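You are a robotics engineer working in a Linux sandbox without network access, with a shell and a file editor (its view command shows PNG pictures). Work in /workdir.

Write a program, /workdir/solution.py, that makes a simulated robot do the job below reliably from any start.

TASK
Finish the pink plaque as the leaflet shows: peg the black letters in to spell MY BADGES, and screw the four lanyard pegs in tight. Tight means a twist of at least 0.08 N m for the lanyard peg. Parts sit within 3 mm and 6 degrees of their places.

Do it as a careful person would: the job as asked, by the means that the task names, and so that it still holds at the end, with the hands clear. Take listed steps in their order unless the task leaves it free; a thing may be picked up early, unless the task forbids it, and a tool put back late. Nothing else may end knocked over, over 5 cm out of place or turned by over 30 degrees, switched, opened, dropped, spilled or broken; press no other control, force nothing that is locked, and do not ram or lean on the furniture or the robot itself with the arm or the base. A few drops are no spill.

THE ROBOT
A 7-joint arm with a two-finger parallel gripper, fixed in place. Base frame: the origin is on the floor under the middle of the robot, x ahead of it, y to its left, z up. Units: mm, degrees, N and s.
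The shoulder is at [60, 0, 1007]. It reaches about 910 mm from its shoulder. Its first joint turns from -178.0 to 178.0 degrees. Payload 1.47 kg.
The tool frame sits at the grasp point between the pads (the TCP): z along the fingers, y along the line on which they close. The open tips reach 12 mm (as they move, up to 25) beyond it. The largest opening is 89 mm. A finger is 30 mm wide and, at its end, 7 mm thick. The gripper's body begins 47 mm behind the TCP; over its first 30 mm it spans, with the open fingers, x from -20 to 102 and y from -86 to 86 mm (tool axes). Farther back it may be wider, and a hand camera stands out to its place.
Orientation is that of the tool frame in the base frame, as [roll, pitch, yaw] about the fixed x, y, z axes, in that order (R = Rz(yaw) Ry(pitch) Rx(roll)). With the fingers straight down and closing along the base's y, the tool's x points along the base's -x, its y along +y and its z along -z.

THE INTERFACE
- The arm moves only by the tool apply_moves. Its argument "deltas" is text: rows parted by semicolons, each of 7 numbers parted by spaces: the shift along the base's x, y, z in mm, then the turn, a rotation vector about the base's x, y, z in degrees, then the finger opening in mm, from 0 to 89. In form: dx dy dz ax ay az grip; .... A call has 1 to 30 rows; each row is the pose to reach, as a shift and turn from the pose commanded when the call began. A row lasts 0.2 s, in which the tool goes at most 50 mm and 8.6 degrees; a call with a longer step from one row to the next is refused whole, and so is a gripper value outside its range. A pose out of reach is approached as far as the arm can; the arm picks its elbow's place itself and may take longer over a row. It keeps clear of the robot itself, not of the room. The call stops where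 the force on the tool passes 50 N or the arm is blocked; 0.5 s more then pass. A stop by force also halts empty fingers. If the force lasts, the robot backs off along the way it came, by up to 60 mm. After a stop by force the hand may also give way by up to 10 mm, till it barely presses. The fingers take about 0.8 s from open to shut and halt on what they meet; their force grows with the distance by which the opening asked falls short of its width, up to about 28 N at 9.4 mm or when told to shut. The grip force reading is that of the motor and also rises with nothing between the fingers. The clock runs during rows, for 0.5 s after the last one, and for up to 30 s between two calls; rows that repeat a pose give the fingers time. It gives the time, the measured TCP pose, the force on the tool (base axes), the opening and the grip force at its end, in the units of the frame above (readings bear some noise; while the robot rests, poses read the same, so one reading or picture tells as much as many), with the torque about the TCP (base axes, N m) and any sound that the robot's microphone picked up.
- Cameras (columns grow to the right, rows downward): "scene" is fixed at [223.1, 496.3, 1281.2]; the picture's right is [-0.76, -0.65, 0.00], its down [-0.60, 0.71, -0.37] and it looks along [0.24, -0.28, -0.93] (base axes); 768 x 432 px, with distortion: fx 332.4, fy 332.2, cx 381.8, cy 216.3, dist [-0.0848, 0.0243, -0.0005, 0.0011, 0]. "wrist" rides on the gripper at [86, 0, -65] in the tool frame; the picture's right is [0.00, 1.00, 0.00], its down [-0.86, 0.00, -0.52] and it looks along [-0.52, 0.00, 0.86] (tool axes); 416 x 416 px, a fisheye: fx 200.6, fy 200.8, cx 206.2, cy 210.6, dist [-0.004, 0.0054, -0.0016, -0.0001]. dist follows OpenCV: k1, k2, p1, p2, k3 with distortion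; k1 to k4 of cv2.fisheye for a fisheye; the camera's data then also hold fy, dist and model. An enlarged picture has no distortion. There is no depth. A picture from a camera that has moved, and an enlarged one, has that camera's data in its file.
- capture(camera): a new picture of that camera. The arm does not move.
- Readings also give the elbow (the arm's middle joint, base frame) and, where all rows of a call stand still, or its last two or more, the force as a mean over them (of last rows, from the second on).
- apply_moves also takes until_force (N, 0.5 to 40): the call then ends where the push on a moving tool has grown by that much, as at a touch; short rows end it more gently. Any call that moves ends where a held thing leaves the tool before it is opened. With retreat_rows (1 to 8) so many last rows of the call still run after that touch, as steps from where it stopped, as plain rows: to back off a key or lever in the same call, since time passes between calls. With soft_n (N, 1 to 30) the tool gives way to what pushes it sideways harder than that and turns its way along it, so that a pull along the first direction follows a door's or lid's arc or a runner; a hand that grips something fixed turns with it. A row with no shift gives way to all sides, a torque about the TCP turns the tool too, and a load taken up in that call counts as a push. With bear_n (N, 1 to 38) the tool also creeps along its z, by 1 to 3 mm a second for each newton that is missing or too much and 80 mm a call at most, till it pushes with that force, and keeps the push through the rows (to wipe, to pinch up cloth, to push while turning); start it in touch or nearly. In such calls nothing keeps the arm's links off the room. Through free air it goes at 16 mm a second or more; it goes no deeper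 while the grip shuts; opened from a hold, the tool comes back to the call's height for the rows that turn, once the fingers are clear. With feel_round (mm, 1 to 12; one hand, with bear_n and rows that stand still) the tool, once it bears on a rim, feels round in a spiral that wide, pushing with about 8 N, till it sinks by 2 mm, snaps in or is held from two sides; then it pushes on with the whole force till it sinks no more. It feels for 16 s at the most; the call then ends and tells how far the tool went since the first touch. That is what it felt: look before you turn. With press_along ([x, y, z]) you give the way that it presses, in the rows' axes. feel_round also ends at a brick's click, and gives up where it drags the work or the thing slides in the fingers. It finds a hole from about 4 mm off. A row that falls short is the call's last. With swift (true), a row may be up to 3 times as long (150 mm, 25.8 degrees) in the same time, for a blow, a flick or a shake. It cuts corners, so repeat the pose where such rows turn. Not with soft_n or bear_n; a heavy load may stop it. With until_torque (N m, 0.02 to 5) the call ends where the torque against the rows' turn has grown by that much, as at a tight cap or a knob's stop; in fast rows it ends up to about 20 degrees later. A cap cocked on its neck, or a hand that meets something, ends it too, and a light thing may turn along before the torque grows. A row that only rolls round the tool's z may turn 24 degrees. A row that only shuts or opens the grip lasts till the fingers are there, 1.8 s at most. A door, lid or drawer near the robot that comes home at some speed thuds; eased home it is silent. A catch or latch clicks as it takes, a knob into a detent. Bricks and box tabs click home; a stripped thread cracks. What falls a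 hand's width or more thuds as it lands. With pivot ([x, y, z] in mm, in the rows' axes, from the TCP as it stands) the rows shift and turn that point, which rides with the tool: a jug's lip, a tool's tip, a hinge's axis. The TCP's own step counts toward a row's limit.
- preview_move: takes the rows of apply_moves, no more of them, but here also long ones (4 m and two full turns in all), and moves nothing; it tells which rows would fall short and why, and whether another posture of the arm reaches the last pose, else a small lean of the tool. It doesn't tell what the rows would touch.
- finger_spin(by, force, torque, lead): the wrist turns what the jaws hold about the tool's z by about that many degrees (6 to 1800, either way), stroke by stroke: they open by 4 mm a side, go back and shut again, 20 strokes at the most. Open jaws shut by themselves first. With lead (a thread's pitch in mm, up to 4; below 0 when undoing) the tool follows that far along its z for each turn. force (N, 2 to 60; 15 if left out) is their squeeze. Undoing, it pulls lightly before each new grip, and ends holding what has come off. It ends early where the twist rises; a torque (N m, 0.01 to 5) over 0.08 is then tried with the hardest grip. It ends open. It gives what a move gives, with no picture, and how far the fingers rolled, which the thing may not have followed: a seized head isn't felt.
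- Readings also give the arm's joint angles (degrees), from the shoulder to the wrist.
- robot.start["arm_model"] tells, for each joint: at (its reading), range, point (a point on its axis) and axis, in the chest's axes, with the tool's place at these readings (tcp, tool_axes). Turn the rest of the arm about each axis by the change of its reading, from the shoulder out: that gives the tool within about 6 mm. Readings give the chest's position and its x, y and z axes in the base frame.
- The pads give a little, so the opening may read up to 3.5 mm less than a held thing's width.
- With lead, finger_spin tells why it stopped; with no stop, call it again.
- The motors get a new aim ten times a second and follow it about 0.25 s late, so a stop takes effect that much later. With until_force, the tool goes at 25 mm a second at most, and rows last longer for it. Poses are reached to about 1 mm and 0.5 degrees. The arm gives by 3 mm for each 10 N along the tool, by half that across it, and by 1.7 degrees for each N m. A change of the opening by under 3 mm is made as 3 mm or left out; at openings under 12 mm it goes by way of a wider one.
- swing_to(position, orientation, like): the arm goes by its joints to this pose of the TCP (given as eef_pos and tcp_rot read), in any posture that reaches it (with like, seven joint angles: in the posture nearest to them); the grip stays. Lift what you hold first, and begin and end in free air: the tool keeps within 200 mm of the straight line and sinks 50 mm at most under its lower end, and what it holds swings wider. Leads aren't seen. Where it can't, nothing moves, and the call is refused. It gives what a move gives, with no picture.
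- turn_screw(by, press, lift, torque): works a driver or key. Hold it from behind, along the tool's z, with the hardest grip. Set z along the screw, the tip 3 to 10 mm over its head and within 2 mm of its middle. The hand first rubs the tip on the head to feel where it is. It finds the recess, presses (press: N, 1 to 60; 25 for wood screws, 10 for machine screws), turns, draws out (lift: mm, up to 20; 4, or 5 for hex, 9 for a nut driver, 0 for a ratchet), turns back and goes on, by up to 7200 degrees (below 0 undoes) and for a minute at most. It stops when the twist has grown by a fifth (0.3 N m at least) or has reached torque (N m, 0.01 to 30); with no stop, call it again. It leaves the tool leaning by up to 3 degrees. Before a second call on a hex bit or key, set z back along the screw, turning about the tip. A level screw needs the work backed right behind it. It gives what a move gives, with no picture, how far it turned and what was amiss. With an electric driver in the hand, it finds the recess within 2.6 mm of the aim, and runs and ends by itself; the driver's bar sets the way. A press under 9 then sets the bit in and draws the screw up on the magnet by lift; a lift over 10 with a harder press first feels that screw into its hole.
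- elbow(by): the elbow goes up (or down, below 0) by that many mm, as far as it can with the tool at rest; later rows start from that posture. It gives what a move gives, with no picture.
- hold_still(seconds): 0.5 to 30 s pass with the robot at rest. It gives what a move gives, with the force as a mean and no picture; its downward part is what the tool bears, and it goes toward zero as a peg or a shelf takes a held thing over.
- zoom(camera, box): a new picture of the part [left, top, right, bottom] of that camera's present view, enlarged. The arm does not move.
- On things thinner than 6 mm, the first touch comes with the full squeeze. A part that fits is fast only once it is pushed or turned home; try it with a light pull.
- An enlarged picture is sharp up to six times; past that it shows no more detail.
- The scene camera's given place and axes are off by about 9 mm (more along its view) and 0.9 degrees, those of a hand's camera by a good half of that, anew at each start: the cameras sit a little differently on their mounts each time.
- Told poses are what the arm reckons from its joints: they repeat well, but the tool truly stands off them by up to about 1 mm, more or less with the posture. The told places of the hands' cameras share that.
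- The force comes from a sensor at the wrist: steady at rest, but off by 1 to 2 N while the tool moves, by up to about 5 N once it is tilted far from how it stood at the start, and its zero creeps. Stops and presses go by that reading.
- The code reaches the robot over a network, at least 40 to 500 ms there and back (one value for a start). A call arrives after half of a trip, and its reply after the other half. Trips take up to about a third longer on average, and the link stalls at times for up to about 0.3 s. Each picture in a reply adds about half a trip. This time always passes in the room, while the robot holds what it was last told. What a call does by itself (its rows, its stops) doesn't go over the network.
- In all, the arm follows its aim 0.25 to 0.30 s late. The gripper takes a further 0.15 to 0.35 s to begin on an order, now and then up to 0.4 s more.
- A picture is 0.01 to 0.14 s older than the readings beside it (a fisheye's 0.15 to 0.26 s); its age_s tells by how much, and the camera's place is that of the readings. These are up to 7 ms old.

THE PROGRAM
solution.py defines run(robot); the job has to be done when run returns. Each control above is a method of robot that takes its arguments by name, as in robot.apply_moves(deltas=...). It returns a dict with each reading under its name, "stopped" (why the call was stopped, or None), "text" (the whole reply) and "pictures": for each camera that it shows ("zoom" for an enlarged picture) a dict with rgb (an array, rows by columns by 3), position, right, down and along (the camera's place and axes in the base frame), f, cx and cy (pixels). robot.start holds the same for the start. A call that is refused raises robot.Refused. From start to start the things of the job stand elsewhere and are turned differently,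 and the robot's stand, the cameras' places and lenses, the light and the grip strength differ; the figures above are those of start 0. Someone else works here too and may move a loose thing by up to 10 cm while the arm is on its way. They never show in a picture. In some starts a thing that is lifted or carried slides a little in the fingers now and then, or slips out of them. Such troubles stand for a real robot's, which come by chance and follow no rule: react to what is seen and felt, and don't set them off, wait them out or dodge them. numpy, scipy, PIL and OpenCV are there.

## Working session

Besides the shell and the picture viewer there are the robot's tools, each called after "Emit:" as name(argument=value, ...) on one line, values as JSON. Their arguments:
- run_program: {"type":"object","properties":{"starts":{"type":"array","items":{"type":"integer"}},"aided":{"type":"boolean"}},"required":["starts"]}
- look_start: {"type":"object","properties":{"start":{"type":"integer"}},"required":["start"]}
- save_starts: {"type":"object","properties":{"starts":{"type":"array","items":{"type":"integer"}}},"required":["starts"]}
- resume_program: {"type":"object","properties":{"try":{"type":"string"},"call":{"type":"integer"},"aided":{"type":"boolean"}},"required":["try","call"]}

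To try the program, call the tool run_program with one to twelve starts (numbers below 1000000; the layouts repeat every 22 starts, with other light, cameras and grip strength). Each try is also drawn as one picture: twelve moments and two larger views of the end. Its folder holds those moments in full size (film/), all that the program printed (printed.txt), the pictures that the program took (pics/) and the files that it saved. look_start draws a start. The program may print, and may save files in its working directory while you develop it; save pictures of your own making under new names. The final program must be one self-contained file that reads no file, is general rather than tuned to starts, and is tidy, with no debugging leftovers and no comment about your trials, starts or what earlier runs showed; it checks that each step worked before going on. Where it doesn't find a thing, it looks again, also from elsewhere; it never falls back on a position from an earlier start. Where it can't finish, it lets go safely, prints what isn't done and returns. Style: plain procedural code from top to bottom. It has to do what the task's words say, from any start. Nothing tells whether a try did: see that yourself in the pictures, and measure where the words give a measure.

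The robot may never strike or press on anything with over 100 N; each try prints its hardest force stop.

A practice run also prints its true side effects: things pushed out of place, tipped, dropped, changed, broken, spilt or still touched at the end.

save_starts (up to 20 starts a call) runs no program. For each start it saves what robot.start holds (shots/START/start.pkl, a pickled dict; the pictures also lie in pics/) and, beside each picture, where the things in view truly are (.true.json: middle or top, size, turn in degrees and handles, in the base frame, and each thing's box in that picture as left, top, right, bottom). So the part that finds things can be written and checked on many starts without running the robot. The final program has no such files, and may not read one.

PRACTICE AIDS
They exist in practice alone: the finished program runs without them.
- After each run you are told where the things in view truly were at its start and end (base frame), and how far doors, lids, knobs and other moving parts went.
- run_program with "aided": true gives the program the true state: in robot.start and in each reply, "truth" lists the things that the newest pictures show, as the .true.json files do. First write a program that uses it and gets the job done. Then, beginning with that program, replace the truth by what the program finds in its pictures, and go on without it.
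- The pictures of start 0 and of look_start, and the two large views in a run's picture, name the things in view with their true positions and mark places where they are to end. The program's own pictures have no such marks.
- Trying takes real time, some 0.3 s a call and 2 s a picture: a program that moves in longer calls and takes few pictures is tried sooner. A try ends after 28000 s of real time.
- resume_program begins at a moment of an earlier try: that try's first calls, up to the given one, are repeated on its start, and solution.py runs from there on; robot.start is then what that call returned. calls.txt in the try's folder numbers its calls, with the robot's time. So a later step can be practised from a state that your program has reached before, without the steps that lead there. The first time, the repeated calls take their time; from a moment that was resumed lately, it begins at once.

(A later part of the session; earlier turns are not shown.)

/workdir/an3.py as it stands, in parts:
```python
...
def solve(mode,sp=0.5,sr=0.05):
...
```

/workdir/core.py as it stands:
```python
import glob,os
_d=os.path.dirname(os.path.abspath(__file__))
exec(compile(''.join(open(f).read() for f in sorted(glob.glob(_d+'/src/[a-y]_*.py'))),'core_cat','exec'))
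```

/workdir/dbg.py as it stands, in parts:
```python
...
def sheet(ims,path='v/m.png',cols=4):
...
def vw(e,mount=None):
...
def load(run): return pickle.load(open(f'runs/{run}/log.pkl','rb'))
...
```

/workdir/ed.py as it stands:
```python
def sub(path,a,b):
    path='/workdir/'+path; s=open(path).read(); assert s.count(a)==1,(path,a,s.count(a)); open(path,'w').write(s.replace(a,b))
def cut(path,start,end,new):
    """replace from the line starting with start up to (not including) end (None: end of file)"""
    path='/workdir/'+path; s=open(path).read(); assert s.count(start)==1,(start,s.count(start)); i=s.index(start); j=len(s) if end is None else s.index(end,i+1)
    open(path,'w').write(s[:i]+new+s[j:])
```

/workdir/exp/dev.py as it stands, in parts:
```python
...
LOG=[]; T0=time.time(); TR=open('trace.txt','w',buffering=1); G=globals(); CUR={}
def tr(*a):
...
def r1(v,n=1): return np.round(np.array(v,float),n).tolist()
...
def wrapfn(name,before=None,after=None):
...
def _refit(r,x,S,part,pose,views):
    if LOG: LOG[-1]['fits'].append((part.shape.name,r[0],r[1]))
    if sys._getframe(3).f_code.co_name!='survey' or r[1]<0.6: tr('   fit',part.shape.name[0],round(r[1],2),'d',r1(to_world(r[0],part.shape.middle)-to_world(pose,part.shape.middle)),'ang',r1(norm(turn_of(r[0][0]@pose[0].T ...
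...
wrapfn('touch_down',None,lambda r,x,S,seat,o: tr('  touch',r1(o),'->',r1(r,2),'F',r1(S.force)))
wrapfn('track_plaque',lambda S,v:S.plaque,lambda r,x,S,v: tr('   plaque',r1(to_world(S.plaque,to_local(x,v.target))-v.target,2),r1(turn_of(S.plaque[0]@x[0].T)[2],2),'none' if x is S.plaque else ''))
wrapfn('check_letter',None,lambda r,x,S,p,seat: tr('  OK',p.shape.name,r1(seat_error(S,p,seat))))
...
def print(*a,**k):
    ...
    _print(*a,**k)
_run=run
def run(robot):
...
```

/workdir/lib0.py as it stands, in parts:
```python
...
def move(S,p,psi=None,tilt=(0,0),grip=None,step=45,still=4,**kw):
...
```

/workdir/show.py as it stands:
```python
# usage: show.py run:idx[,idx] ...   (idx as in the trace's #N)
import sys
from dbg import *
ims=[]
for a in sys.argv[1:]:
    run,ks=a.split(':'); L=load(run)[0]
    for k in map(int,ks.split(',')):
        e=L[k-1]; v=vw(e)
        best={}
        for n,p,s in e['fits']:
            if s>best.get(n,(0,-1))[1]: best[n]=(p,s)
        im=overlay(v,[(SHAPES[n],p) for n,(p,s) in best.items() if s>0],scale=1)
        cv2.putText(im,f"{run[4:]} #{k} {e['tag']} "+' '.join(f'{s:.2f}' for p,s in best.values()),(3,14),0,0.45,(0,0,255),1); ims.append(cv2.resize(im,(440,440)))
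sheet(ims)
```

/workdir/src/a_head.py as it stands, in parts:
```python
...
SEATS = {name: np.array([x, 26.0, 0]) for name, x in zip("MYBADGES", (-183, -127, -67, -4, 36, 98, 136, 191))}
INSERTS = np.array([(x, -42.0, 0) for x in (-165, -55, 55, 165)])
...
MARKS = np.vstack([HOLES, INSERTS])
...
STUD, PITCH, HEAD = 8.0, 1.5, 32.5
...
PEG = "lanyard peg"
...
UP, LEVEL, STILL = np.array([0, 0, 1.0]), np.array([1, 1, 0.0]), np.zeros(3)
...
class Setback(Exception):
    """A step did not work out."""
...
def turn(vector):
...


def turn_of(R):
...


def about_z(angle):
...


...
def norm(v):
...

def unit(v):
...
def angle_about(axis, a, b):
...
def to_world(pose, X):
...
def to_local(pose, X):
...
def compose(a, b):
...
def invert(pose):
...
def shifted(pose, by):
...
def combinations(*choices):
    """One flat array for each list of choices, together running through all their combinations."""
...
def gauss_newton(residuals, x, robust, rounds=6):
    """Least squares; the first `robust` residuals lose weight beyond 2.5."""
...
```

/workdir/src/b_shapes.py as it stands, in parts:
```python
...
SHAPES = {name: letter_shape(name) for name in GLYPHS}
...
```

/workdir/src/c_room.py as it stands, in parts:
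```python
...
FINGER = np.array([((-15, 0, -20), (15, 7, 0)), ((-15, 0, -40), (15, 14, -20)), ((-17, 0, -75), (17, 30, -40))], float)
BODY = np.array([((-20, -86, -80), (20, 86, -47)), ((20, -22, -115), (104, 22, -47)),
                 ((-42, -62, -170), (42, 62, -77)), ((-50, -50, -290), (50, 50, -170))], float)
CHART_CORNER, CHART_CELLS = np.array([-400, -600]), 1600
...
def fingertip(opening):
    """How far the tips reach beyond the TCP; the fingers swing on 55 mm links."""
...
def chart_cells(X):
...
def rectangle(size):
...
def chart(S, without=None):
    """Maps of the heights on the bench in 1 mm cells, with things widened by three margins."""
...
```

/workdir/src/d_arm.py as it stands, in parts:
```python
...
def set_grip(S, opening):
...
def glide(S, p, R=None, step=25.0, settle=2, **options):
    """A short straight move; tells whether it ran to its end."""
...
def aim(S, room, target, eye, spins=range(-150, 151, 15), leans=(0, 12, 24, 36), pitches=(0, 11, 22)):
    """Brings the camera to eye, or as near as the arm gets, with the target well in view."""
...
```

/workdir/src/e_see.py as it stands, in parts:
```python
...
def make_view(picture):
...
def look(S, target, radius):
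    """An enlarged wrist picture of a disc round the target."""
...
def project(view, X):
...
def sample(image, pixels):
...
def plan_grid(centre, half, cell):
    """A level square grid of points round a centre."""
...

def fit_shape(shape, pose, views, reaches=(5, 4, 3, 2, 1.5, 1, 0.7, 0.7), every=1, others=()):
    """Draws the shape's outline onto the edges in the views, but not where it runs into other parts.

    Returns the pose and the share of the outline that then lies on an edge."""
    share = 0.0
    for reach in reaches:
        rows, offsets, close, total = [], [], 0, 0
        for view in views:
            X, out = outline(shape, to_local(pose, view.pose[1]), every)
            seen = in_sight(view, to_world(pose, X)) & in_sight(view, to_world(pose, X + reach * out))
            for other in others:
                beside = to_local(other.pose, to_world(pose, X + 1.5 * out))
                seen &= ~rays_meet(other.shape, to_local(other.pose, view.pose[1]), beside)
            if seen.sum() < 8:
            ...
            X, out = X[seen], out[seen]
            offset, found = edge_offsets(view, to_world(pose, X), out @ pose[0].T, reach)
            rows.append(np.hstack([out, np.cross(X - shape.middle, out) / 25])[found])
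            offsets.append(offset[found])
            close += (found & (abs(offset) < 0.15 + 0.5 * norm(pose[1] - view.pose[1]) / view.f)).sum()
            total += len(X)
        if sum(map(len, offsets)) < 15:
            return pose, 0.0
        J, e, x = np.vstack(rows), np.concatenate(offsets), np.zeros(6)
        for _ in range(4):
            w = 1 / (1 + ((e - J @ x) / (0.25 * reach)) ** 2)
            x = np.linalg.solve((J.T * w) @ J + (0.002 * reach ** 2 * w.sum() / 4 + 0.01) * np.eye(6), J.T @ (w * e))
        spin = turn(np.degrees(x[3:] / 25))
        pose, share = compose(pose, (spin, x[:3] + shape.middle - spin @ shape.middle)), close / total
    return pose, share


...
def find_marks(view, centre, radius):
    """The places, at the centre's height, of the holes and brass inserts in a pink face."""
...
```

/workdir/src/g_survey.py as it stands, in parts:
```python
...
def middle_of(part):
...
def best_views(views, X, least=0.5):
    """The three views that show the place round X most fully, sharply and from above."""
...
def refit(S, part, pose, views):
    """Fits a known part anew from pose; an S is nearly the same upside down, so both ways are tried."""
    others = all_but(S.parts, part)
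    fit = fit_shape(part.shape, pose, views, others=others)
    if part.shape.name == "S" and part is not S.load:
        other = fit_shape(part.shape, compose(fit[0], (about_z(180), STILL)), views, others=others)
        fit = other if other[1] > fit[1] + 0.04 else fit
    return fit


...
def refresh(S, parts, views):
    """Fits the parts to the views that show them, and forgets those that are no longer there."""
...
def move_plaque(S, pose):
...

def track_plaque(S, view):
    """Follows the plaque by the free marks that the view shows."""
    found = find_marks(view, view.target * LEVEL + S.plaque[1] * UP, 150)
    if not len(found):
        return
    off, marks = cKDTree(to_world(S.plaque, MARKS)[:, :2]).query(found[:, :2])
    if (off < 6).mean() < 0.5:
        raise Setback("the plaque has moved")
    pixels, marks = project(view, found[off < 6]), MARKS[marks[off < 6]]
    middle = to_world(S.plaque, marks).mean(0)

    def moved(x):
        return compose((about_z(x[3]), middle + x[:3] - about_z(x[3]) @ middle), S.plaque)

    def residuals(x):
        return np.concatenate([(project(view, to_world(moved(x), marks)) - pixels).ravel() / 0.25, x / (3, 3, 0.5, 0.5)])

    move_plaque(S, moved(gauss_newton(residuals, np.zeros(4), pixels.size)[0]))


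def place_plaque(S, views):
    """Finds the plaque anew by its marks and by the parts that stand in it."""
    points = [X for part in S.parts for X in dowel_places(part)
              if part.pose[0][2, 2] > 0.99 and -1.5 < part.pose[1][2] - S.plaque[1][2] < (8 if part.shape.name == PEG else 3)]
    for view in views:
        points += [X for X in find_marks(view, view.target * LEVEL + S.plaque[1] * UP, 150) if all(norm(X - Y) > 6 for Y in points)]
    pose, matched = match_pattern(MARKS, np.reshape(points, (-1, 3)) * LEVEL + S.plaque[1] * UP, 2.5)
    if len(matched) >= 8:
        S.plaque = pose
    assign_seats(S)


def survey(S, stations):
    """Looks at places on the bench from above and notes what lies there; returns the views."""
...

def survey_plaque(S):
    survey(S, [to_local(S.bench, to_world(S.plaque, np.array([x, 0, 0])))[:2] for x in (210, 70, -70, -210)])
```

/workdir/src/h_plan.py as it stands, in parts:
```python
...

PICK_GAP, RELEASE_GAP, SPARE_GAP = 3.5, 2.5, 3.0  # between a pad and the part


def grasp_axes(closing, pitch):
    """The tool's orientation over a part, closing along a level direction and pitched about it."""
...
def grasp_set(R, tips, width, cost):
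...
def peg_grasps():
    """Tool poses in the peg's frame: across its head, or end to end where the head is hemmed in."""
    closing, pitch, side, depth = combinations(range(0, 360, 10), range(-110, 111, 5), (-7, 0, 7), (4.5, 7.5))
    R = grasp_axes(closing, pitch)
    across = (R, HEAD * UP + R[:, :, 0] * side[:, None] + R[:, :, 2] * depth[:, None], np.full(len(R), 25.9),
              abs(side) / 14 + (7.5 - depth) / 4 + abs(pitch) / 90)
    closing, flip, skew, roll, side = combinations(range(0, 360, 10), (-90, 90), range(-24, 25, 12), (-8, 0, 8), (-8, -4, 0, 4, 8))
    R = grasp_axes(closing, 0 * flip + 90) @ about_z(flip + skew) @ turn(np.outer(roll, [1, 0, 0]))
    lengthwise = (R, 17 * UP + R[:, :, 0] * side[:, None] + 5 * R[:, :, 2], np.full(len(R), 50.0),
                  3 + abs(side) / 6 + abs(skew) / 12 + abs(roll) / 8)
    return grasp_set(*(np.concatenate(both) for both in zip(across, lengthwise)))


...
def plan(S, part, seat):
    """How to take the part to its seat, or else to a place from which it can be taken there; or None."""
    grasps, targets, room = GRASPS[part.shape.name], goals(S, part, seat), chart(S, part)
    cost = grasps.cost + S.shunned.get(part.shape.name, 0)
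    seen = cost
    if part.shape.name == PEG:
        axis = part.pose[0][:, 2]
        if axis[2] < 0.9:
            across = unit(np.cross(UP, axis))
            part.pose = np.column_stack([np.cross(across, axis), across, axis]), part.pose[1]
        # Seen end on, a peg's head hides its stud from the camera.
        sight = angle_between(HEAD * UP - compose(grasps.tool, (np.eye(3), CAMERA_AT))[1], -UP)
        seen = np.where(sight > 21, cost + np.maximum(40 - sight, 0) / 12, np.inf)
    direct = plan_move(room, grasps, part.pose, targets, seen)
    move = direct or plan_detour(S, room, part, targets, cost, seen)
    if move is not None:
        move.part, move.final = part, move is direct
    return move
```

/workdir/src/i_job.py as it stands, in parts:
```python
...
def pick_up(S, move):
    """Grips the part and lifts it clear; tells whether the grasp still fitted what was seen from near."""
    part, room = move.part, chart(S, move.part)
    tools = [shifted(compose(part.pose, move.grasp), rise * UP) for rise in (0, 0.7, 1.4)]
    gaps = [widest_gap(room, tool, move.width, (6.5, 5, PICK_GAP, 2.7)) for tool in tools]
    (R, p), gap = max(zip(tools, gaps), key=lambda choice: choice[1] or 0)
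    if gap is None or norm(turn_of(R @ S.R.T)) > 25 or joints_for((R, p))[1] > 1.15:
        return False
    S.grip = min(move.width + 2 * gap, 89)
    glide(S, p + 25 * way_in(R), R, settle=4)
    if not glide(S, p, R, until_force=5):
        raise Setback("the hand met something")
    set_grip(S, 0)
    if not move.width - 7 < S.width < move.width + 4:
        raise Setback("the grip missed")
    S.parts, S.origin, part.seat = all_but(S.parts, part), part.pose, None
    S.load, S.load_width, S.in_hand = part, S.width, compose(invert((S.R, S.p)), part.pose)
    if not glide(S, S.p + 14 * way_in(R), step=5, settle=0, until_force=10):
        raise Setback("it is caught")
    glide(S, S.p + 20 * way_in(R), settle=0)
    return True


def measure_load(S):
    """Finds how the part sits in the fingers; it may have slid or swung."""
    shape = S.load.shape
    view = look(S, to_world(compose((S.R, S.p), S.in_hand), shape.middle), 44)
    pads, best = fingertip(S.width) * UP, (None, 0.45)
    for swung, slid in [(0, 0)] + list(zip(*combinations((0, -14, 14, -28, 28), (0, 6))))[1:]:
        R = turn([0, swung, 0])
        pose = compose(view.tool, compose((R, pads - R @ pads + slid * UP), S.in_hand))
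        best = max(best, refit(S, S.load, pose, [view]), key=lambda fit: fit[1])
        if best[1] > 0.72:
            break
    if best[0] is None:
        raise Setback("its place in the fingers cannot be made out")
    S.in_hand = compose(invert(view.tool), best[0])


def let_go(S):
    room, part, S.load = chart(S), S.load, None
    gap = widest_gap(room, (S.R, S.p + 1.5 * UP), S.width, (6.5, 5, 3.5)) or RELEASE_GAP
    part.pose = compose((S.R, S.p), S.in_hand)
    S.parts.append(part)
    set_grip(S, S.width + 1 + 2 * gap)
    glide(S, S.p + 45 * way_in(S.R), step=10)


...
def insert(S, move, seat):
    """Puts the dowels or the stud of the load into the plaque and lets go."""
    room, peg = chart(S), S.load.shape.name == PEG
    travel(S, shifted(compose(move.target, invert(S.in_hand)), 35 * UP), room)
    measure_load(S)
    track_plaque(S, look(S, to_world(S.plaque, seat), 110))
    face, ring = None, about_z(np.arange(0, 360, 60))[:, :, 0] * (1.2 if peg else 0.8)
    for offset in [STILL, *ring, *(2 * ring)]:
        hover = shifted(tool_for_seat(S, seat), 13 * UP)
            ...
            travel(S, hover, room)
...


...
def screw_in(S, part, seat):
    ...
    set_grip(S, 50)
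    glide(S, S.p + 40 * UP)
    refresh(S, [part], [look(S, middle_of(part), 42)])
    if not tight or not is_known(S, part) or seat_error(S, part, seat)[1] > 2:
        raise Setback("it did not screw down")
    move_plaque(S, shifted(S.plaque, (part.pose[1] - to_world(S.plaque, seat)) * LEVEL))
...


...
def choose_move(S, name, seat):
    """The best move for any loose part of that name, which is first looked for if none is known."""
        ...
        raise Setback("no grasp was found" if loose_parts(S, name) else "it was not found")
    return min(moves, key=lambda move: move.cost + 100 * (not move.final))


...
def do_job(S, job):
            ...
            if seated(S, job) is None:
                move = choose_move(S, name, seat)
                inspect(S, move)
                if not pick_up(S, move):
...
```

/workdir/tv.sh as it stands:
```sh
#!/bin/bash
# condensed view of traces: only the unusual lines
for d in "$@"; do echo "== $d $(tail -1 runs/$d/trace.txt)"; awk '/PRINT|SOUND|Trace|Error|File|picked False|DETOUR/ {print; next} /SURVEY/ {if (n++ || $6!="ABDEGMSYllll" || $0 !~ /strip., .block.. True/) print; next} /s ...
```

Emit:
run_program(starts=[0], aided=true)

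```text
start 0: the program ran to its end; ended at 19 s after 9 calls; force stops 0; side effects: none; picture: runs/016_start0/film.png
truly, at the start (base frame, mm): pink badge plaque middle [587.0, 401.0, 750.0], turned -46.0 degrees; thick letter m middle [422.0, 363.0, 758.0], turned -51.0 degrees; thick letter y middle [440.0, 261.0, 752.0], turned 162.0 degrees; thick letter b middle [308.0, 590.0, 747.0], turned -47.0 degrees; thick letter a middle [844.0, 203.0, 749.0], turned 117.0 degrees; thick letter d middle [576.0, 209.0, 758.0], turned -38.0 degrees; thick letter g middle [266.0, 437.0, 753.0], turned -135.0 degrees; thick letter e middle [364.0, 315.0, 750.0], turned -9.0 degrees; thick letter s middle [371.0, 414.0, 758.0], turned -31.0 degrees; lanyard peg middle [642.0, 50.0, 751.0], turned -96.0 degrees; lanyard peg middle [576.0, 77.0, 751.0], turned -117.0 degrees; lanyard peg middle [705.0, -13.0, 751.0], turned -111.0 degrees; lanyard peg middle [752.0, 17.0, 751.0], turned -132.0 degrees; drying strip middle [447.0, 337.0, 748.0], turned -45.0 degrees
truly, at the end (base frame, mm): pink badge plaque middle [587.0, 401.0, 750.0], turned -46.0 degrees; thick letter m middle [422.0, 363.0, 758.0], turned -51.0 degrees; thick letter y middle [440.0, 261.0, 752.0], turned 162.0 degrees; thick letter b middle [308.0, 590.0, 747.0], turned -47.0 degrees; thick letter a middle [844.0, 203.0, 749.0], turned 117.0 degrees; thick letter d middle [576.0, 209.0, 758.0], turned -38.0 degrees; thick letter g middle [266.0, 437.0, 753.0], turned -135.0 degrees; thick letter e middle [364.0, 315.0, 750.0], turned -9.0 degrees; thick letter s middle [371.0, 414.0, 758.0], turned -31.0 degrees; lanyard peg middle [642.0, 50.0, 751.0], turned -96.0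 degrees; lanyard peg middle [576.0, 77.0, 751.0], turned -117.0 degrees; lanyard peg middle [705.0, -13.0, 751.0], turned -111.0 degrees; lanyard peg middle [752.0, 17.0, 751.0], turned -132.0 degrees; drying strip middle [447.0, 337.0, 748.0], turned -45.0 degrees; drying block middle [709.0, 76.0, 748.0], turned -45.0 degrees; plaque leaflet middle [807.0, 520.0, 873.0], turned -55.0 degrees
-130.63400175172762 [492.2 305.5 901.7] [ 0.  1. -0.]
-40.634001751727624 [491.5 306.6 901.6] [ 1. -0.  0.]
49.365998248272376 [491.7 306.2 901.3] [ 0. -1.  0.]
```

```bash
cd /workdir && export OMP_NUM_THREADS=1 OPENBLAS_NUM_THREADS=1 && python3 - <<'E'
from dbg import *
ims=[]
for k,(r,R,p) in enumerate(pickle.load(open('runs/016_start0/hand.pkl','rb'))):
    v=make_view(r); cell=0.6
    zs=np.arange(-340,40,cell); ws=np.arange(-130,130,cell); Z,W=np.meshgrid(zs,ws)
    X=np.stack([W,0*W,Z],-1) if k!=1 else np.stack([0*W,W,Z],-1)
    im=np.ascontiguousarray((255*(sample(v.rgb,project(v,to_world((R,p),X)))/255)**0.7).astype(np.uint8))
    for b in BODY:
        a=0 if k!=1 else 1
        cv2.rectangle(im,(int((b[0,2]+340)/cell),int((b[0,a]+130)/cell)),(int((b[1,2]+340)/cell),int((b[1,a]+130)/cell)),(255,0,0),1)
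    ims.append(im)
sheet(ims,cols=3)
E
```

```text
(no output)
```

View /workdir/v/m.png

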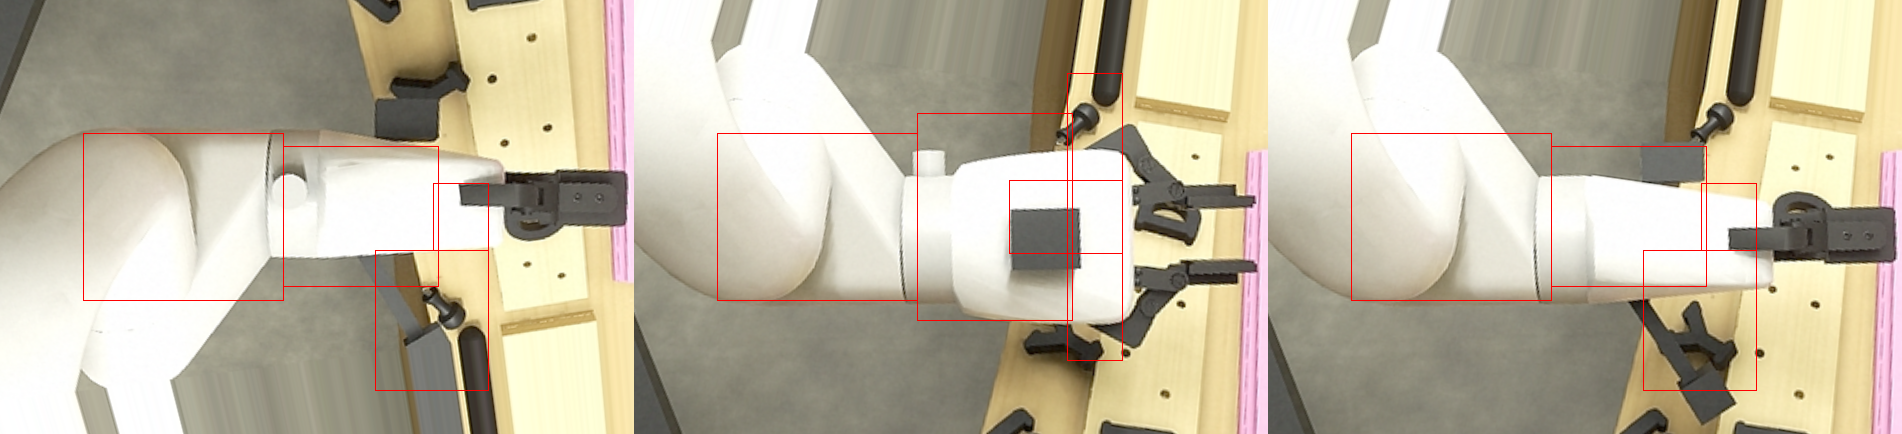

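```bash
cd /workdir && export OMP_NUM_THREADS=1 OPENBLAS_NUM_THREADS=1 && python3 - <<'E'
from ed import *
sub('src/c_room.py','''BODY = np.array([((-20, -86, -80), (20, 86, -47)), ((20, -22, -115), (104, 22, -47)),
                 ((-42, -62, -170), (42, 62, -77)), ((-50, -50, -290), (50, 50, -170))], float)''','''BODY = np.array([((-20, -86, -80), (20, 86, -47)), ((20, -22, -115), (106, 22, -47)), ((-58, -20, -128), (-42, 20, -86)),
                 ((-42, -62, -190), (42, 62, -77)), ((-52, -52, -300), (52, 52, -190))], float)''')
E
cat >> dbg.py <<'E'
def state(run,n):
    d=pickle.load(open(f'runs/{run}/state{n}.pkl','rb')); S=SimpleNamespace(**d); S.load=None; S.shunned={}
    S.parts=[SimpleNamespace(shape=SHAPES[a],pose=b,seat=c,score=2) for a,b,c in d['parts']]; return S
E
ls runs/014_start11/*.pkl | wc -l; python3 - <<'E'
from dbg import *
S=state('014_start11',5); L=load('014_start11')[0]
part=[p for p in S.parts if p.seat is None][0]; print(middle_of(part),part.pose[0][:,2])
ims=[]
for e in L[8:22]+L[-60:]:
    v=vw(e)
    if best_views([v],middle_of(part),0.9) and len(ims)<3:
        g=plan_grid(middle_of(part),110,0.5); ims.append(np.uint8(sample(v.rgb,project(v,g)))[::-1])
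room=chart(S,part); g=plan_grid(middle_of(part),110,0.5); h=np.uint8(np.clip((room.tight[chart_cells(g)]-S.table)*8,0,255))[::-1]
ims.append(h); sheet(ims)
E
```

```text
21
[606.43595914 127.15347261 751.18612635] [-0.66877556 -0.73313863  0.12347873]
```

View /workdir/v/m.png

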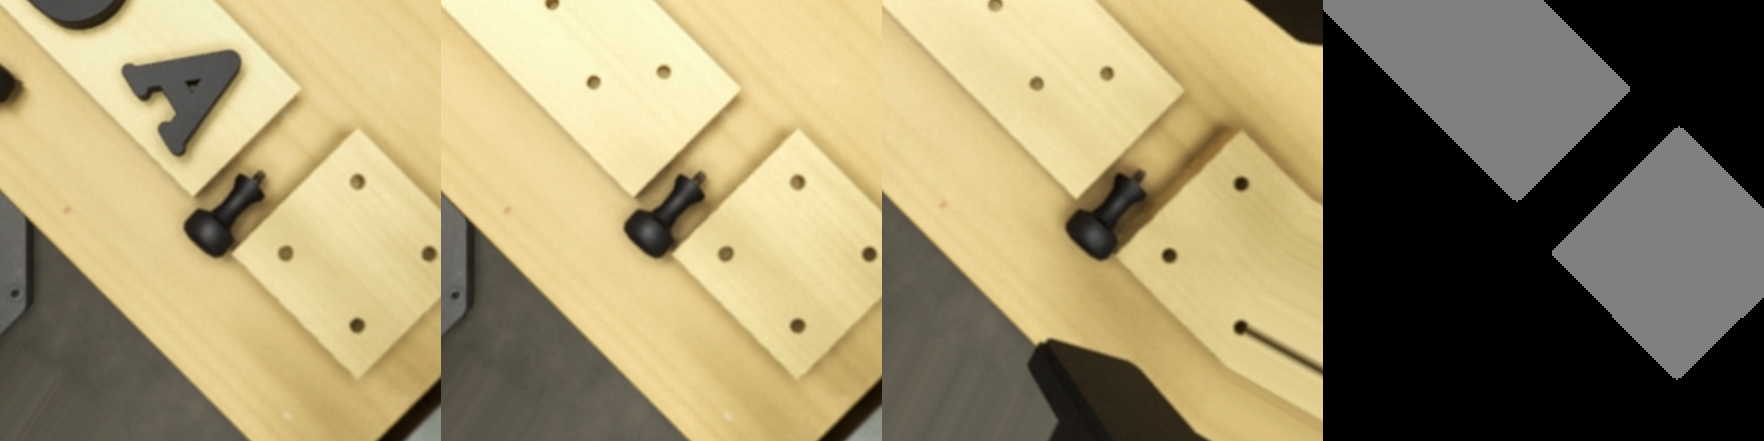

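```bash
cd /workdir && export OMP_NUM_THREADS=1 OPENBLAS_NUM_THREADS=1 && cat > an8.py <<'E'
import sys,re
from dbg import *
ring=about_z(np.arange(0,360,60))[:,:,0]*0.8; offs=[STILL,*ring,*(2*ring)]
allr=[]
for run in sys.argv[1:]:
    L=load(run)[0]; rows=[]
    for k,e in enumerate(L):
        if e['tag']=='check_letter' and e['fits'] and L[k-2]['tag']=='measure_load':
            j=k-2; n=0
            while L[j]['tag']=='measure_load': j-=1; n+=1
            m=L[k-2]; name,p,s=max(m['fits'],key=lambda f:f[2]); T=m['tool']
            o=offs[n-1]; ex=unit(T[0][:,0]*LEVEL); ey=np.cross(-UP,ex)
            # insert's marks seen in the last in-hand picture vs plaque estimate
            v=vw(m); P=m['plaque']; f=find_marks(v,to_world(P,SEATS[name]),70); d=np.zeros((0,3))
            if len(f):
                off,i=cKDTree(to_world(P,MARKS)[:,:2]).query(f[:,:2]); d=(f-to_world(P,MARKS)[i])[off<3]
            h=to_local(T,to_world(p,SHAPES[name].middle))
            dm=d.mean(0) if len(d) else np.zeros(3)*np.nan
            rows.append(f"{name}{n}"+(f"({o@ex:.1f},{o@ey:.1f}|{dm@ex:.1f},{dm@ey:.1f} y{h[1]:.1f})" if n>1 else ''))
            allr.append((n,o@ex,o@ey,dm@ex,dm@ey))
    print(run[4:],np.round(L[-1]['mount'],1),' '.join(rows))
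a=np.array(allr); print('first-touch',np.mean(a[:,0]==1),'marks resid ok',np.nanmean(a[a[:,0]==1,3:],0),np.nanstd(a[a[:,0]==1,3:],0))
E
python3 an8.py 013_start{3,6,21} 014_start{0,1,2,4,5,7,8,9,10,11,13,14}; grep -h " fit " runs/01[34]*/trace.txt | wc -l
```

```text
start3 [ 0.4 -0.2 -7.5 -0.  -0.5  0.2] M1 Y2(0.6,-0.6|nan,nan y0.3) B1 A1 D5(-0.6,0.6|-0.2,-0.0 y0.1) G1 E1 S1
start6 [-11.5   1.1   5.6  -0.3  -0.2   0.1] M1 Y1 B1 A1 D1 G1 E1 S1
start21 [-0.9 -0.5 -0.4  0.3 -0.2  0.2] M1 Y1 B1 A1 D1 G1 E1 S1
start0 [ 0.3  1.5  2.7 -0.2 -0.   0. ] M1 Y1 B1 A1 D1 G1 E1 S1
start1 [ 3.9  2.4  9.4 -0.2 -0.1  0.4] M1 Y1 B1 A1 D1 G5(-0.6,0.6|0.2,0.1 y-0.0) E1 S1
start2 [ 7.7 -0.5  3.9  0.6  0.6 -0.3] M1 Y1 B1 A1 D1 G1 E1 S1
start4 [-1.3 -4.5  1.  -0.4  0.1  0.3] M1 Y1 B1 A1 D1 G1 E1 S4(0.8,-0.2|1.2,-0.3 y0.4)
start5 [ 5.  -3.9 -8.1  0.5  0.   0.3] M5(-0.6,-0.6|0.6,-0.4 y0.4) Y1 B1 A1 D1 G1 E1 S1
start7 [-2.4  2.5  1.5 -0.3  0.2 -0.2] M1 Y1 B1 A2(0.6,-0.6|0.3,0.3 y-0.1) D1 G1 E1 S1
start8 [ 1.2  4.6 -7.1 -0.3 -0.   0.3] M5(-0.6,-0.5|0.8,-0.3 y0.3) Y1 B5(-0.5,0.6|-0.2,0.2 y0.3) A1 D1 G1 E5(0.0,-0.8|nan,nan y0.3) S5(-0.6,0.6|nan,nan y0.3)
start9 [-10.4  -1.3   5.    0.   -0.5   0.2] M1 Y1 B1 A1 D1 G1 E1 S1
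start10 [ 3.6 10.2 -0.4  0.1 -0.2 -0.1] M4(0.2,-0.8|0.8,0.1 y0.2) Y1 B1 A1 D1 G1 E1 S1
start11 [ 3.  -0.1 -8.1 -0.4  0.2 -0.7] M1 Y1 B1 A3(0.5,0.6|0.3,0.6 y4.2) D1 G2(0.2,-0.8|0.4,0.1 y1.6) E2(0.4,0.7|0.3,0.1 y4.3) S1
start13 [-8.9  3.3  7.6  0.3  0.1 -0.2] M2(0.5,0.6|0.7,-0.4 y0.0) Y1 B4(-0.8,-0.3|0.2,-0.1 y0.1) A1 D1 G1 E1 S1
start14 [-6.9  2.   5.6  0.3  0.2 -0.2] M1 Y4(0.8,0.2|1.1,0.5 y0.1) B1 A1 D1 G1 E1 S1
first-touch 0.8583333333333333 marks resid ok [0.73164556 0.1088444 ] [0.4757     0.28650375]
1468
```

```bash
cd /workdir && export OMP_NUM_THREADS=1 OPENBLAS_NUM_THREADS=1 && grep -B12 -A3 "met something" runs/014_start2/trace.txt | cut -c1-180; grep -B3 "not where" runs/014_start{5,11}/trace.txt | cut -c1-200;  python3 show.py 014_start2:90,91,159,160 014_start5:76,77 014_start11:$(grep -m1 "not where" runs/014_start11/trace.txt | sed 's/.*#\([0-9]*\).*/\1/') 014_start2:64
```

```text
[1478s #154 c656]    fit l 0.98 d [-0.2, -0.1, -0.7] ang 0.3
[1478s #155 c656]    plaque [0.53, -0.03, -0.03] 0.18 
[1485s #155 c662]   touch [6.1, 6.6, -0.0] -> 8.72 F [-0.2, 0.3, 0.9]
[1487s #156 c664]    fit l 0.99 d [-0.0, 0.0, -0.0] ang 0.1
[1495s #156 c670]   touch [0.0, 0.0, 0.0] -> 6.14 F [0.4, 0.9, 0.6]
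[1507s #157 c679]    fit l 0.96 d [-0.2, 0.4, 0.0] ang 0.4
[1619s #157 c684]   stopped: the twist at the wrist rose to the torque asked for
[1622s #158 c686]    fit l 0.96 d [-1.6, 0.9, -6.1] ang 0.2
[1622s #158 c686]   OK peg
[1622s #158 c686] MOVE lanyard peg final at [692.0, 55.0, 751.0] tilt 83.0 cost 8.5 w 25.9 theta -100.0 pitch 80.0 roll 0.0 q [3.0, 40.0, 0.0, 96.0, 11.0, 37.0, -154.0]
[1633s #159 c691]    fit l 0.94 d [-0.7, -0.3, 1.1] ang 0.7
[1636s #160 c692]    fit l 0.88 d [-0.4, 0.0, 0.7] ang 0.2
[1640s #160 c694] PRINT Setback with the lanyard peg: the hand met something.
[1657s #164 c705]    fit M 0.59 d [1.2, 0.8, 1.4] ang 0.9
[1657s #164 c705] SURVEY 4 A*B*D*E*G*M*S*Y*lll*l* ['strip', 'block'] True [532.7, 353.6, 759.0]
[1657s #164 c705] MOVE lanyard peg final at [691.0, 55.0, 752.0] tilt 83.0 cost 8.4 w 25.9 theta 90.0 pitch -45.0 roll 0.0 q [8.0, 35.0, 0.0, 109.0, -79.0, 22.0, 110.0]
runs/014_start5/trace.txt-[494s #75 c271] MOVE S final at [313.0, 283.0, 754.0] tilt 1.0 cost -1.1 w 51.5 theta 95.0 pitch -8.0 roll 0.0 q [47.0, 10.0, 0.0, 139.0, 3.0, 39.0, 10.0]
runs/014_start5/trace.txt-[503s #76 c276]    fit S 0.66 d [-0.4, -0.6, -0.8] ang 1.2
runs/014_start5/trace.txt-[507s #77 c277]    fit S 0.34 d [0.0, 0.0, 0.0] ang 0.1
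runs/014_start5/trace.txt:[507s #77 c277] PRINT Setback with the S: it is not where it was.
--
runs/014_start11/trace.txt-[532s #75 c264] MOVE S final at [266.0, 604.0, 753.0] tilt 1.0 cost 3.2 w 50.9 theta -70.0 pitch 16.0 roll 0.0 q [71.0, 38.0, 0.0, 103.0, -4.0, 23.0, 9.0]
runs/014_start11/trace.txt-[541s #76 c269]    fit S 0.94 d [-0.0, 0.0, 0.0] ang 0.7
runs/014_start11/trace.txt-[545s #77 c270]    fit S 0.51 d [-0.0, -0.0, -0.0] ang 0.0
runs/014_start11/trace.txt:[545s #77 c270] PRINT Setback with the S: it is not where it was.
```

View /workdir/v/m.png

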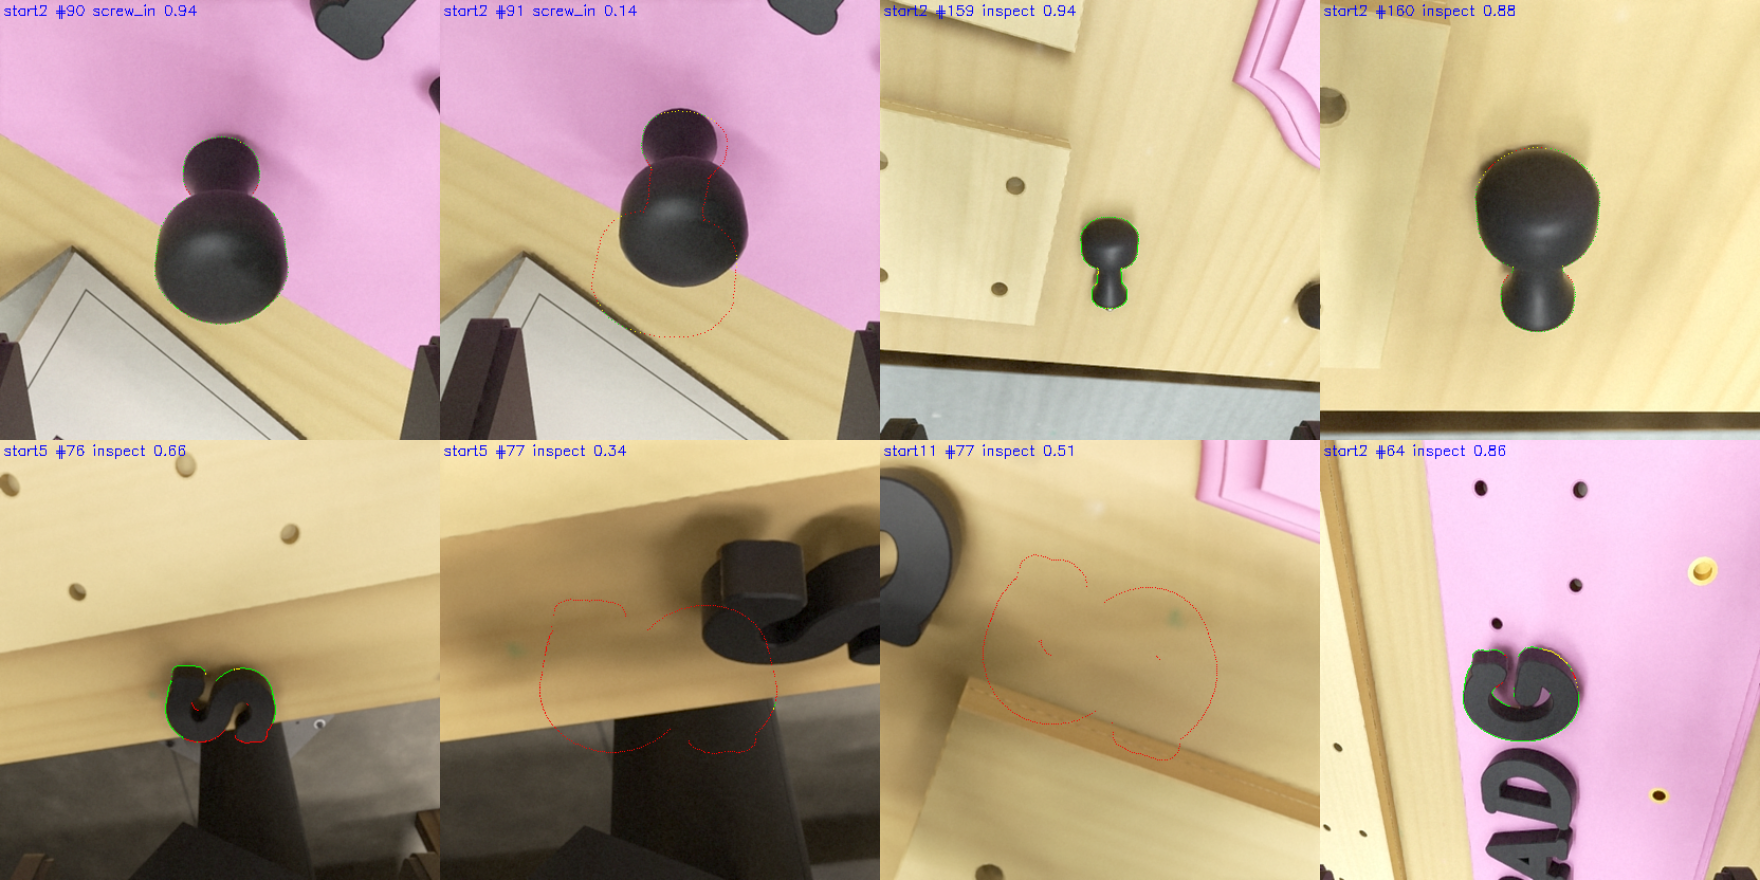

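```bash
cd /workdir && export OMP_NUM_THREADS=1 OPENBLAS_NUM_THREADS=1 && python3 - <<'E'
from ed import *
f='src/e_see.py'
sub(f,'''every=1, others=()):
    """Draws the shape's outline onto the edges in the views, but not where it runs into other parts.

    Returns the pose and the share of the outline that then lies on an edge."""
    share = 0.0
''','''every=1, others=(), stiff=0.0):
    """Draws the shape's outline onto the edges in the views, but not where it runs into other parts.

    With stiff, it turns only as far as the edges clearly ask. Returns the pose and the share of the
    outline that then lies on an edge."""
    share, start, spring = 0.0, pose[0], np.diag([0, 0, 0, stiff, stiff, stiff])
''')
sub(f,'''        J, e, x = np.vstack(rows), np.concatenate(offsets), np.zeros(6)
''','''        J, e, x = np.vstack(rows), np.concatenate(offsets), np.zeros(6)
        back = spring @ np.append(STILL, 25 * np.radians(turn_of(pose[0].T @ start)))
''')
sub(f,'''            x = np.linalg.solve((J.T * w) @ J + (0.002 * reach ** 2 * w.sum() / 4 + 0.01) * np.eye(6), J.T @ (w * e))
''','''            damping = (0.0005 * reach ** 2 * w.sum() + 0.01) * np.eye(6)
            x = np.linalg.solve((J.T * w) @ J + damping + spring, J.T @ (w * e) + back)
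''')
f='src/g_survey.py'
sub(f,"    fit = fit_shape(part.shape, pose, views, others=others)\n","    fit = fit_shape(part.shape, pose, views, others=others, stiff=0.4 * (part is S.load))\n")
cut(f,'def track_plaque','def place_plaque','''def track_plaque(S, view, doubt):
    """Follows the plaque, which may be off by doubt, by its free marks; counts those that match and those that do not."""
    found = find_marks(view, view.target * LEVEL + S.plaque[1] * UP, 150)
    found = found[(abs(to_local(S.plaque, found)[:, :2]) < (225, 58)).all(1)]
    off, marks = cKDTree(to_world(S.plaque, MARKS)[:, :2]).query(found[:, :2])
    near = off < 2 + 2 * doubt
    if near.sum() <= (~near).sum():
        return near.sum(), (~near).sum()
    pixels, marks = project(view, found[near]), MARKS[marks[near]]
    middle = to_world(S.plaque, marks).mean(0)

    def moved(x):
        return compose((about_z(x[3]), middle + x[:3] - about_z(x[3]) @ middle), S.plaque)

    def residuals(x):
        errors = (project(view, to_world(moved(x), marks)) - pixels).ravel() / 0.25
        return np.concatenate([errors, x / (doubt, doubt, 0.5, doubt / 4)])

    move_plaque(S, moved(gauss_newton(residuals, np.zeros(4), pixels.size)[0]))
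    return near.sum(), (~near).sum()


''')
sub(f,'''def survey_plaque(S):
    survey(S, [to_local(S.bench, to_world(S.plaque, np.array([x, 0, 0])))[:2] for x in (210, 70, -70, -210)])
''','''def survey_plaque(S):
    survey(S, [to_local(S.bench, to_world(S.plaque, np.array([x, 0, 0])))[:2] for x in (210, 70, -70, -210)])


def look_at_seat(S, seat):
    """Makes sure of the plaque's place at a seat, since the work shifts it a little."""
    target = to_world(S.plaque, seat)
    set_grip(S, 89)
    aim(S, chart(S), target, target + S.bench[0] @ (0, -30, 180))
    matched, stray = track_plaque(S, look(S, target, 100), 3)
    if matched <= stray:
        survey_plaque(S)
''')
f='src/i_job.py'
sub(f,'''    track_plaque(S, look(S, to_world(S.plaque, seat), 110))
    face, ring''','''    matched, stray = track_plaque(S, look(S, to_world(S.plaque, seat), 110), 1)
    if stray > matched + 1:
        raise Setback("the plaque has moved")
    face, ring''')
sub(f,"        track_plaque(S, look(S, to_world(S.plaque, seat), 110))\n        refresh","        track_plaque(S, look(S, to_world(S.plaque, seat), 110), 2)\n        refresh")
sub(f,"                move = choose_move(S, name, seat)\n","                look_at_seat(S, seat)\n                move = choose_move(S, name, seat)\n")
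cut(f,'def measure_load','def let_go','''def measure_load(S):
    """Finds how the part sits in the fingers; it may have slid or swung."""
    view = look(S, to_world(compose((S.R, S.p), S.in_hand), S.load.shape.middle), 44)
    pose, share = refit(S, S.load, compose(view.tool, S.in_hand), [view])
    pads, to_beat = fingertip(S.width) * UP, share + 0.15
    for swung, slid in zip(*combinations((0, -12, 12, -24, 24), (0, 6))):
        if share > 0.72:
            break
        R = turn([0, swung, 0])
        fit = refit(S, S.load, compose(view.tool, compose((R, pads - R @ pads + slid * UP), S.in_hand)), [view])
        if fit[1] > max(share, to_beat):
            pose, share = fit
    if share < 0.4:
        raise Setback("its place in the fingers cannot be made out")
    S.in_hand = compose(invert(view.tool), pose)


''')
sub(f,'''    if not glide(S, p, R, until_force=5):
        raise Setback("the hand met something")
    set_grip(S, 0)
''','''    if not glide(S, p, R, until_force=5):
        if norm(S.p - p) > 3:
            raise Setback("the hand met something")
        glide(S, S.p + 0.6 * UP)
    set_grip(S, 0)
''')
sub(f,'''    glide(S, S.p + 40 * UP)
    refresh(S, [part], [look(S, middle_of(part), 42)])
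''','''    glide(S, S.p + 40 * UP)
    part.pose = shifted(part.pose, -min(rolled / 360 * PITCH, height) * UP)
    refresh(S, [part], [look(S, middle_of(part), 42)])
''')
f='src/h_plan.py'
sub(f,'''    """Tool poses in the peg's frame: across its head, or end to end where the head is hemmed in."""''','''    """Tool poses in the peg's frame: across its head, or else end to end or by the top of the head."""''')
sub(f,'''    return grasp_set(*(np.concatenate(both) for both in zip(across, lengthwise)))''','''    closing, pitch, side, depth = combinations(range(0, 360, 10), (-97, -82, 82, 97), (-7, 0, 7), (1, -3.5, -4.5, -5.5))
    R = grasp_axes(closing, pitch)
    shallow = (R, HEAD * UP + R[:, :, 0] * side[:, None] + R[:, :, 2] * depth[:, None], np.full(len(R), 25.0),
               LAST_RESORT + abs(side) / 7 - depth)
    return grasp_set(*(np.concatenate(kinds) for kinds in zip(across, lengthwise, shallow)))''')
sub(f,'''# between a pad and the part
''','''# between a pad and the part
LAST_RESORT = 100  # the cost of a grasp that only serves to get a part out of a corner
''')
sub(f,"        seen = np.where(sight > 21, cost + np.maximum(40 - sight, 0) / 12, np.inf)","        seen = np.where((sight > 21) & (cost < LAST_RESORT - 5), cost + np.maximum(40 - sight, 0) / 12, np.inf)")
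sub('src/i_job.py',"move.cost + 100 * (not move.final)","move.cost + 50 * (not move.final)")
f='exp/dev.py'
sub(f,"LOG[-1]['fits'].append((part.shape.name,r[0],r[1]))","LOG[-1]['fits'].append((part.shape.name,r[0],r[1])); LOG[-1].setdefault('from',pose)")
sub(f,"wrapfn('track_plaque',lambda S,v:S.plaque,lambda r,x,S,v: tr(","wrapfn('track_plaque',lambda S,v,d:S.plaque,lambda r,x,S,v,d: tr(")
sub(f,"'none' if x is S.plaque else ''))","'none' if x is S.plaque else '',int(r[0]),int(r[1]),'doubt',d))")
sub(f,"_run=run","""def _gl(r,x,S,p,*a,**k):
    if not r and sys._getframe(2).f_code.co_name not in ('touch_down','lay_down'): tr('  STOP in',sys._getframe(2).f_code.co_name,'short by',r1(S.p-p),'F',r1(S.force))
wrapfn('glide',None,_gl)
_run=run""")
sub('tv.sh','/PRINT|SOUND','/STOP|PRINT|SOUND')
E
./build.sh exp/dev.py; python3 - <<'E'
from dbg import *
S=state('014_start11',5)
part=[p for p in S.parts if p.seat is None][0]; t=time.time(); m=plan(S,part,INSERTS[3]); print(time.time()-t, m and (m.final,m.cost,m.width,compose(part.pose,m.grasp)))
# stiffness test on start 9
for run,k0,ks in (('014_start9',81,(83,)),('014_start9',98,(98,)),('013_start21',108,(110,)),('014_start4',84,(86,87,88,89))):
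    L=load(run)[0]; e0=L[k0-1]; p0=e0['fits'][0][1]; h=compose(invert(e0['tool']),p0)
    for k in ks:
        e=L[k-1]; v=vw(e)
        for st in (0,0.1,0.4,1.5):
            out=[]
            for sw in (-5,0,5):
                R=turn([0,sw,0]); c=to_world(h,HEAD*UP); s0=compose(e['tool'],compose((R,c-R@c),h))
                q,s=fit_shape(SHAPES[PEG],s0,[v],stiff=st); hh=compose(invert(e['tool']),q)
                out.append((round(float(s),2),round(float(angle_about(np.array([0,1.,0]),h[0][:,2],hh[0][:,2])),1),np.round(to_world(hh,-8*UP)-to_world(h,-8*UP),1).tolist()))
            print(run,k,st,out)
E
```

```text
1673 solution.py
1.1078147888183594 (False, np.float64(105.50051425432333), np.float64(25.0), (array([[-6.73848563e-01, -7.38792451e-01,  1.06690298e-02],
       [-7.38699867e-01,  6.73933019e-01,  1.16958191e-02],
       [-1.58309943e-02,  2.20345346e-16, -9.99874682e-01]]), array([600.42761877, 120.56688852, 782.57655737])))
014_start9 83 0 [(0.65, 0.6, [0.1, 0.0, 0.0]), (0.65, 0.6, [0.1, -0.0, 0.0]), (0.65, 0.6, [0.1, 0.0, 0.0])]
014_start9 83 0.1 [(0.59, -1.1, [-0.5, 0.0, 0.5]), (0.64, 0.5, [0.1, 0.0, 0.0]), (0.67, 1.8, [0.5, -0.0, -0.2])]
014_start9 83 0.4 [(0.57, -3.4, [-1.2, 0.1, 1.1]), (0.64, 0.3, [0.0, 0.0, 0.1]), (0.67, 3.6, [1.0, -0.0, -0.6])]
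014_start9 83 1.5 [(0.58, -4.6, [-1.5, 0.0, 1.3]), (0.63, 0.1, [-0.0, 0.0, 0.1]), (0.63, 4.6, [1.4, -0.0, -0.9])]
014_start9 98 0 [(0.51, 0.0, [0.0, 0.0, -0.0]), (0.51, 0.0, [0.0, 0.0, -0.0]), (0.51, 0.0, [0.0, 0.0, -0.0])]
014_start9 98 0.1 [(0.47, -1.5, [-0.4, -0.0, 0.3]), (0.51, 0.0, [0.0, 0.0, -0.0]), (0.52, 1.2, [0.3, 0.0, -0.2])]
014_start9 98 0.4 [(0.41, -3.5, [-1.1, -0.0, 0.9]), (0.51, 0.0, [0.0, 0.0, -0.0]), (0.48, 3.4, [0.9, -0.0, -0.6])]
014_start9 98 1.5 [(0.43, -4.6, [-1.7, 0.0, 1.6]), (0.51, 0.0, [0.0, 0.0, -0.0]), (0.46, 4.6, [1.2, -0.0, -0.7])]
013_start21 110 0 [(0.7, 6.3, [2.0, -0.0, -2.0]), (0.69, 6.3, [2.0, -0.0, -2.0]), (0.71, 6.3, [2.0, -0.0, -2.0])]
013_start21 110 0.1 [(0.65, -0.9, [-0.2, -0.0, 0.2]), (0.7, 3.1, [1.0, -0.0, -1.0]), (0.7, 5.9, [1.9, -0.0, -1.8])]
013_start21 110 0.4 [(0.65, -3.5, [-1.3, -0.0, 1.1]), (0.66, 0.7, [0.4, -0.0, -0.4]), (0.7, 5.4, [1.7, -0.0, -1.7])]
013_start21 110 1.5 [(0.64, -4.6, [-1.7, -0.1, 1.3]), (0.66, 0.2, [0.2, -0.0, -0.3]), (0.7, 5.2, [1.7, -0.0, -1.6])]
014_start4 86 0 [(0.93, -0.0, [-0.0, 0.0, -0.0]), (0.92, -0.0, [-0.0, 0.0, 0.0]), (0.93, 0.0, [0.0, 0.0, -0.0])]
014_start4 86 0.1 [(0.95, -1.3, [-0.5, 0.0, 0.4]), (0.92, 0.0, [0.0, 0.0, -0.0]), (0.94, 1.2, [0.4, 0.0, -0.4])]
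014_start4 86 0.4 [(0.94, -3.3, [-1.1, 0.1, 0.9]), (0.93, 0.0, [0.0, 0.0, -0.0]), (0.96, 3.2, [1.2, -0.0, -1.1])]
014_start4 86 1.5 [(0.95, -4.5, [-1.6, 0.1, 1.3]), (0.93, -0.0, [-0.0, 0.0, -0.0]), (0.94, 4.4, [1.7, -0.1, -1.6])]
014_start4 87 0 [(0.91, -0.1, [-0.1, 0.1, 0.0]), (0.91, -0.1, [-0.1, 0.1, 0.0]), (0.91, -0.1, [-0.1, 0.1, 0.0])]
014_start4 87 0.1 [(0.94, -1.3, [-0.5, 0.1, 0.4]), (0.91, -0.1, [-0.0, 0.1, 0.0]), (0.93, 1.2, [0.4, 0.0, -0.4])]
014_start4 87 0.4 [(0.93, -3.2, [-1.1, 0.1, 0.9]), (0.91, -0.1, [-0.0, 0.1, 0.0]), (0.94, 3.2, [1.2, -0.0, -1.1])]
014_start4 87 1.5 [(0.92, -4.5, [-1.6, 0.1, 1.3]), (0.91, -0.0, [-0.0, 0.0, 0.0]), (0.91, 4.4, [1.7, -0.0, -1.6])]
014_start4 88 0 [(0.94, 0.1, [0.0, 0.0, -0.1]), (0.95, 0.1, [0.0, 0.0, -0.1]), (0.94, 0.1, [0.0, 0.0, -0.1])]
014_start4 88 0.1 [(0.94, -1.3, [-0.4, 0.1, 0.3]), (0.95, 0.1, [0.0, 0.0, -0.1]), (0.95, 1.2, [0.5, 0.0, -0.5])]
014_start4 88 0.4 [(0.94, -3.3, [-1.1, 0.1, 0.9]), (0.94, 0.1, [0.0, 0.0, -0.1]), (0.95, 3.1, [1.2, -0.0, -1.1])]
014_start4 88 1.5 [(0.94, -4.5, [-1.6, 0.1, 1.3]), (0.95, 0.0, [0.0, 0.0, -0.1]), (0.92, 4.4, [1.6, -0.0, -1.6])]
014_start4 89 0 [(0.94, 0.1, [0.0, 0.1, -0.1]), (0.94, 0.1, [0.0, 0.1, -0.1]), (0.94, 0.1, [0.0, 0.1, -0.1])]
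014_start4 89 0.1 [(0.94, -1.2, [-0.4, 0.1, 0.3]), (0.94, 0.1, [0.0, 0.1, -0.1]), (0.96, 1.3, [0.4, 0.0, -0.5])]
014_start4 89 0.4 [(0.95, -3.2, [-1.1, 0.1, 0.8]), (0.94, 0.1, [-0.0, 0.1, -0.1]), (0.94, 3.2, [1.2, -0.0, -1.2])]
014_start4 89 1.5 [(0.94, -4.5, [-1.6, 0.1, 1.2]), (0.94, 0.0, [-0.0, 0.1, -0.1]), (0.94, 4.4, [1.6, -0.0, -1.6])]
```

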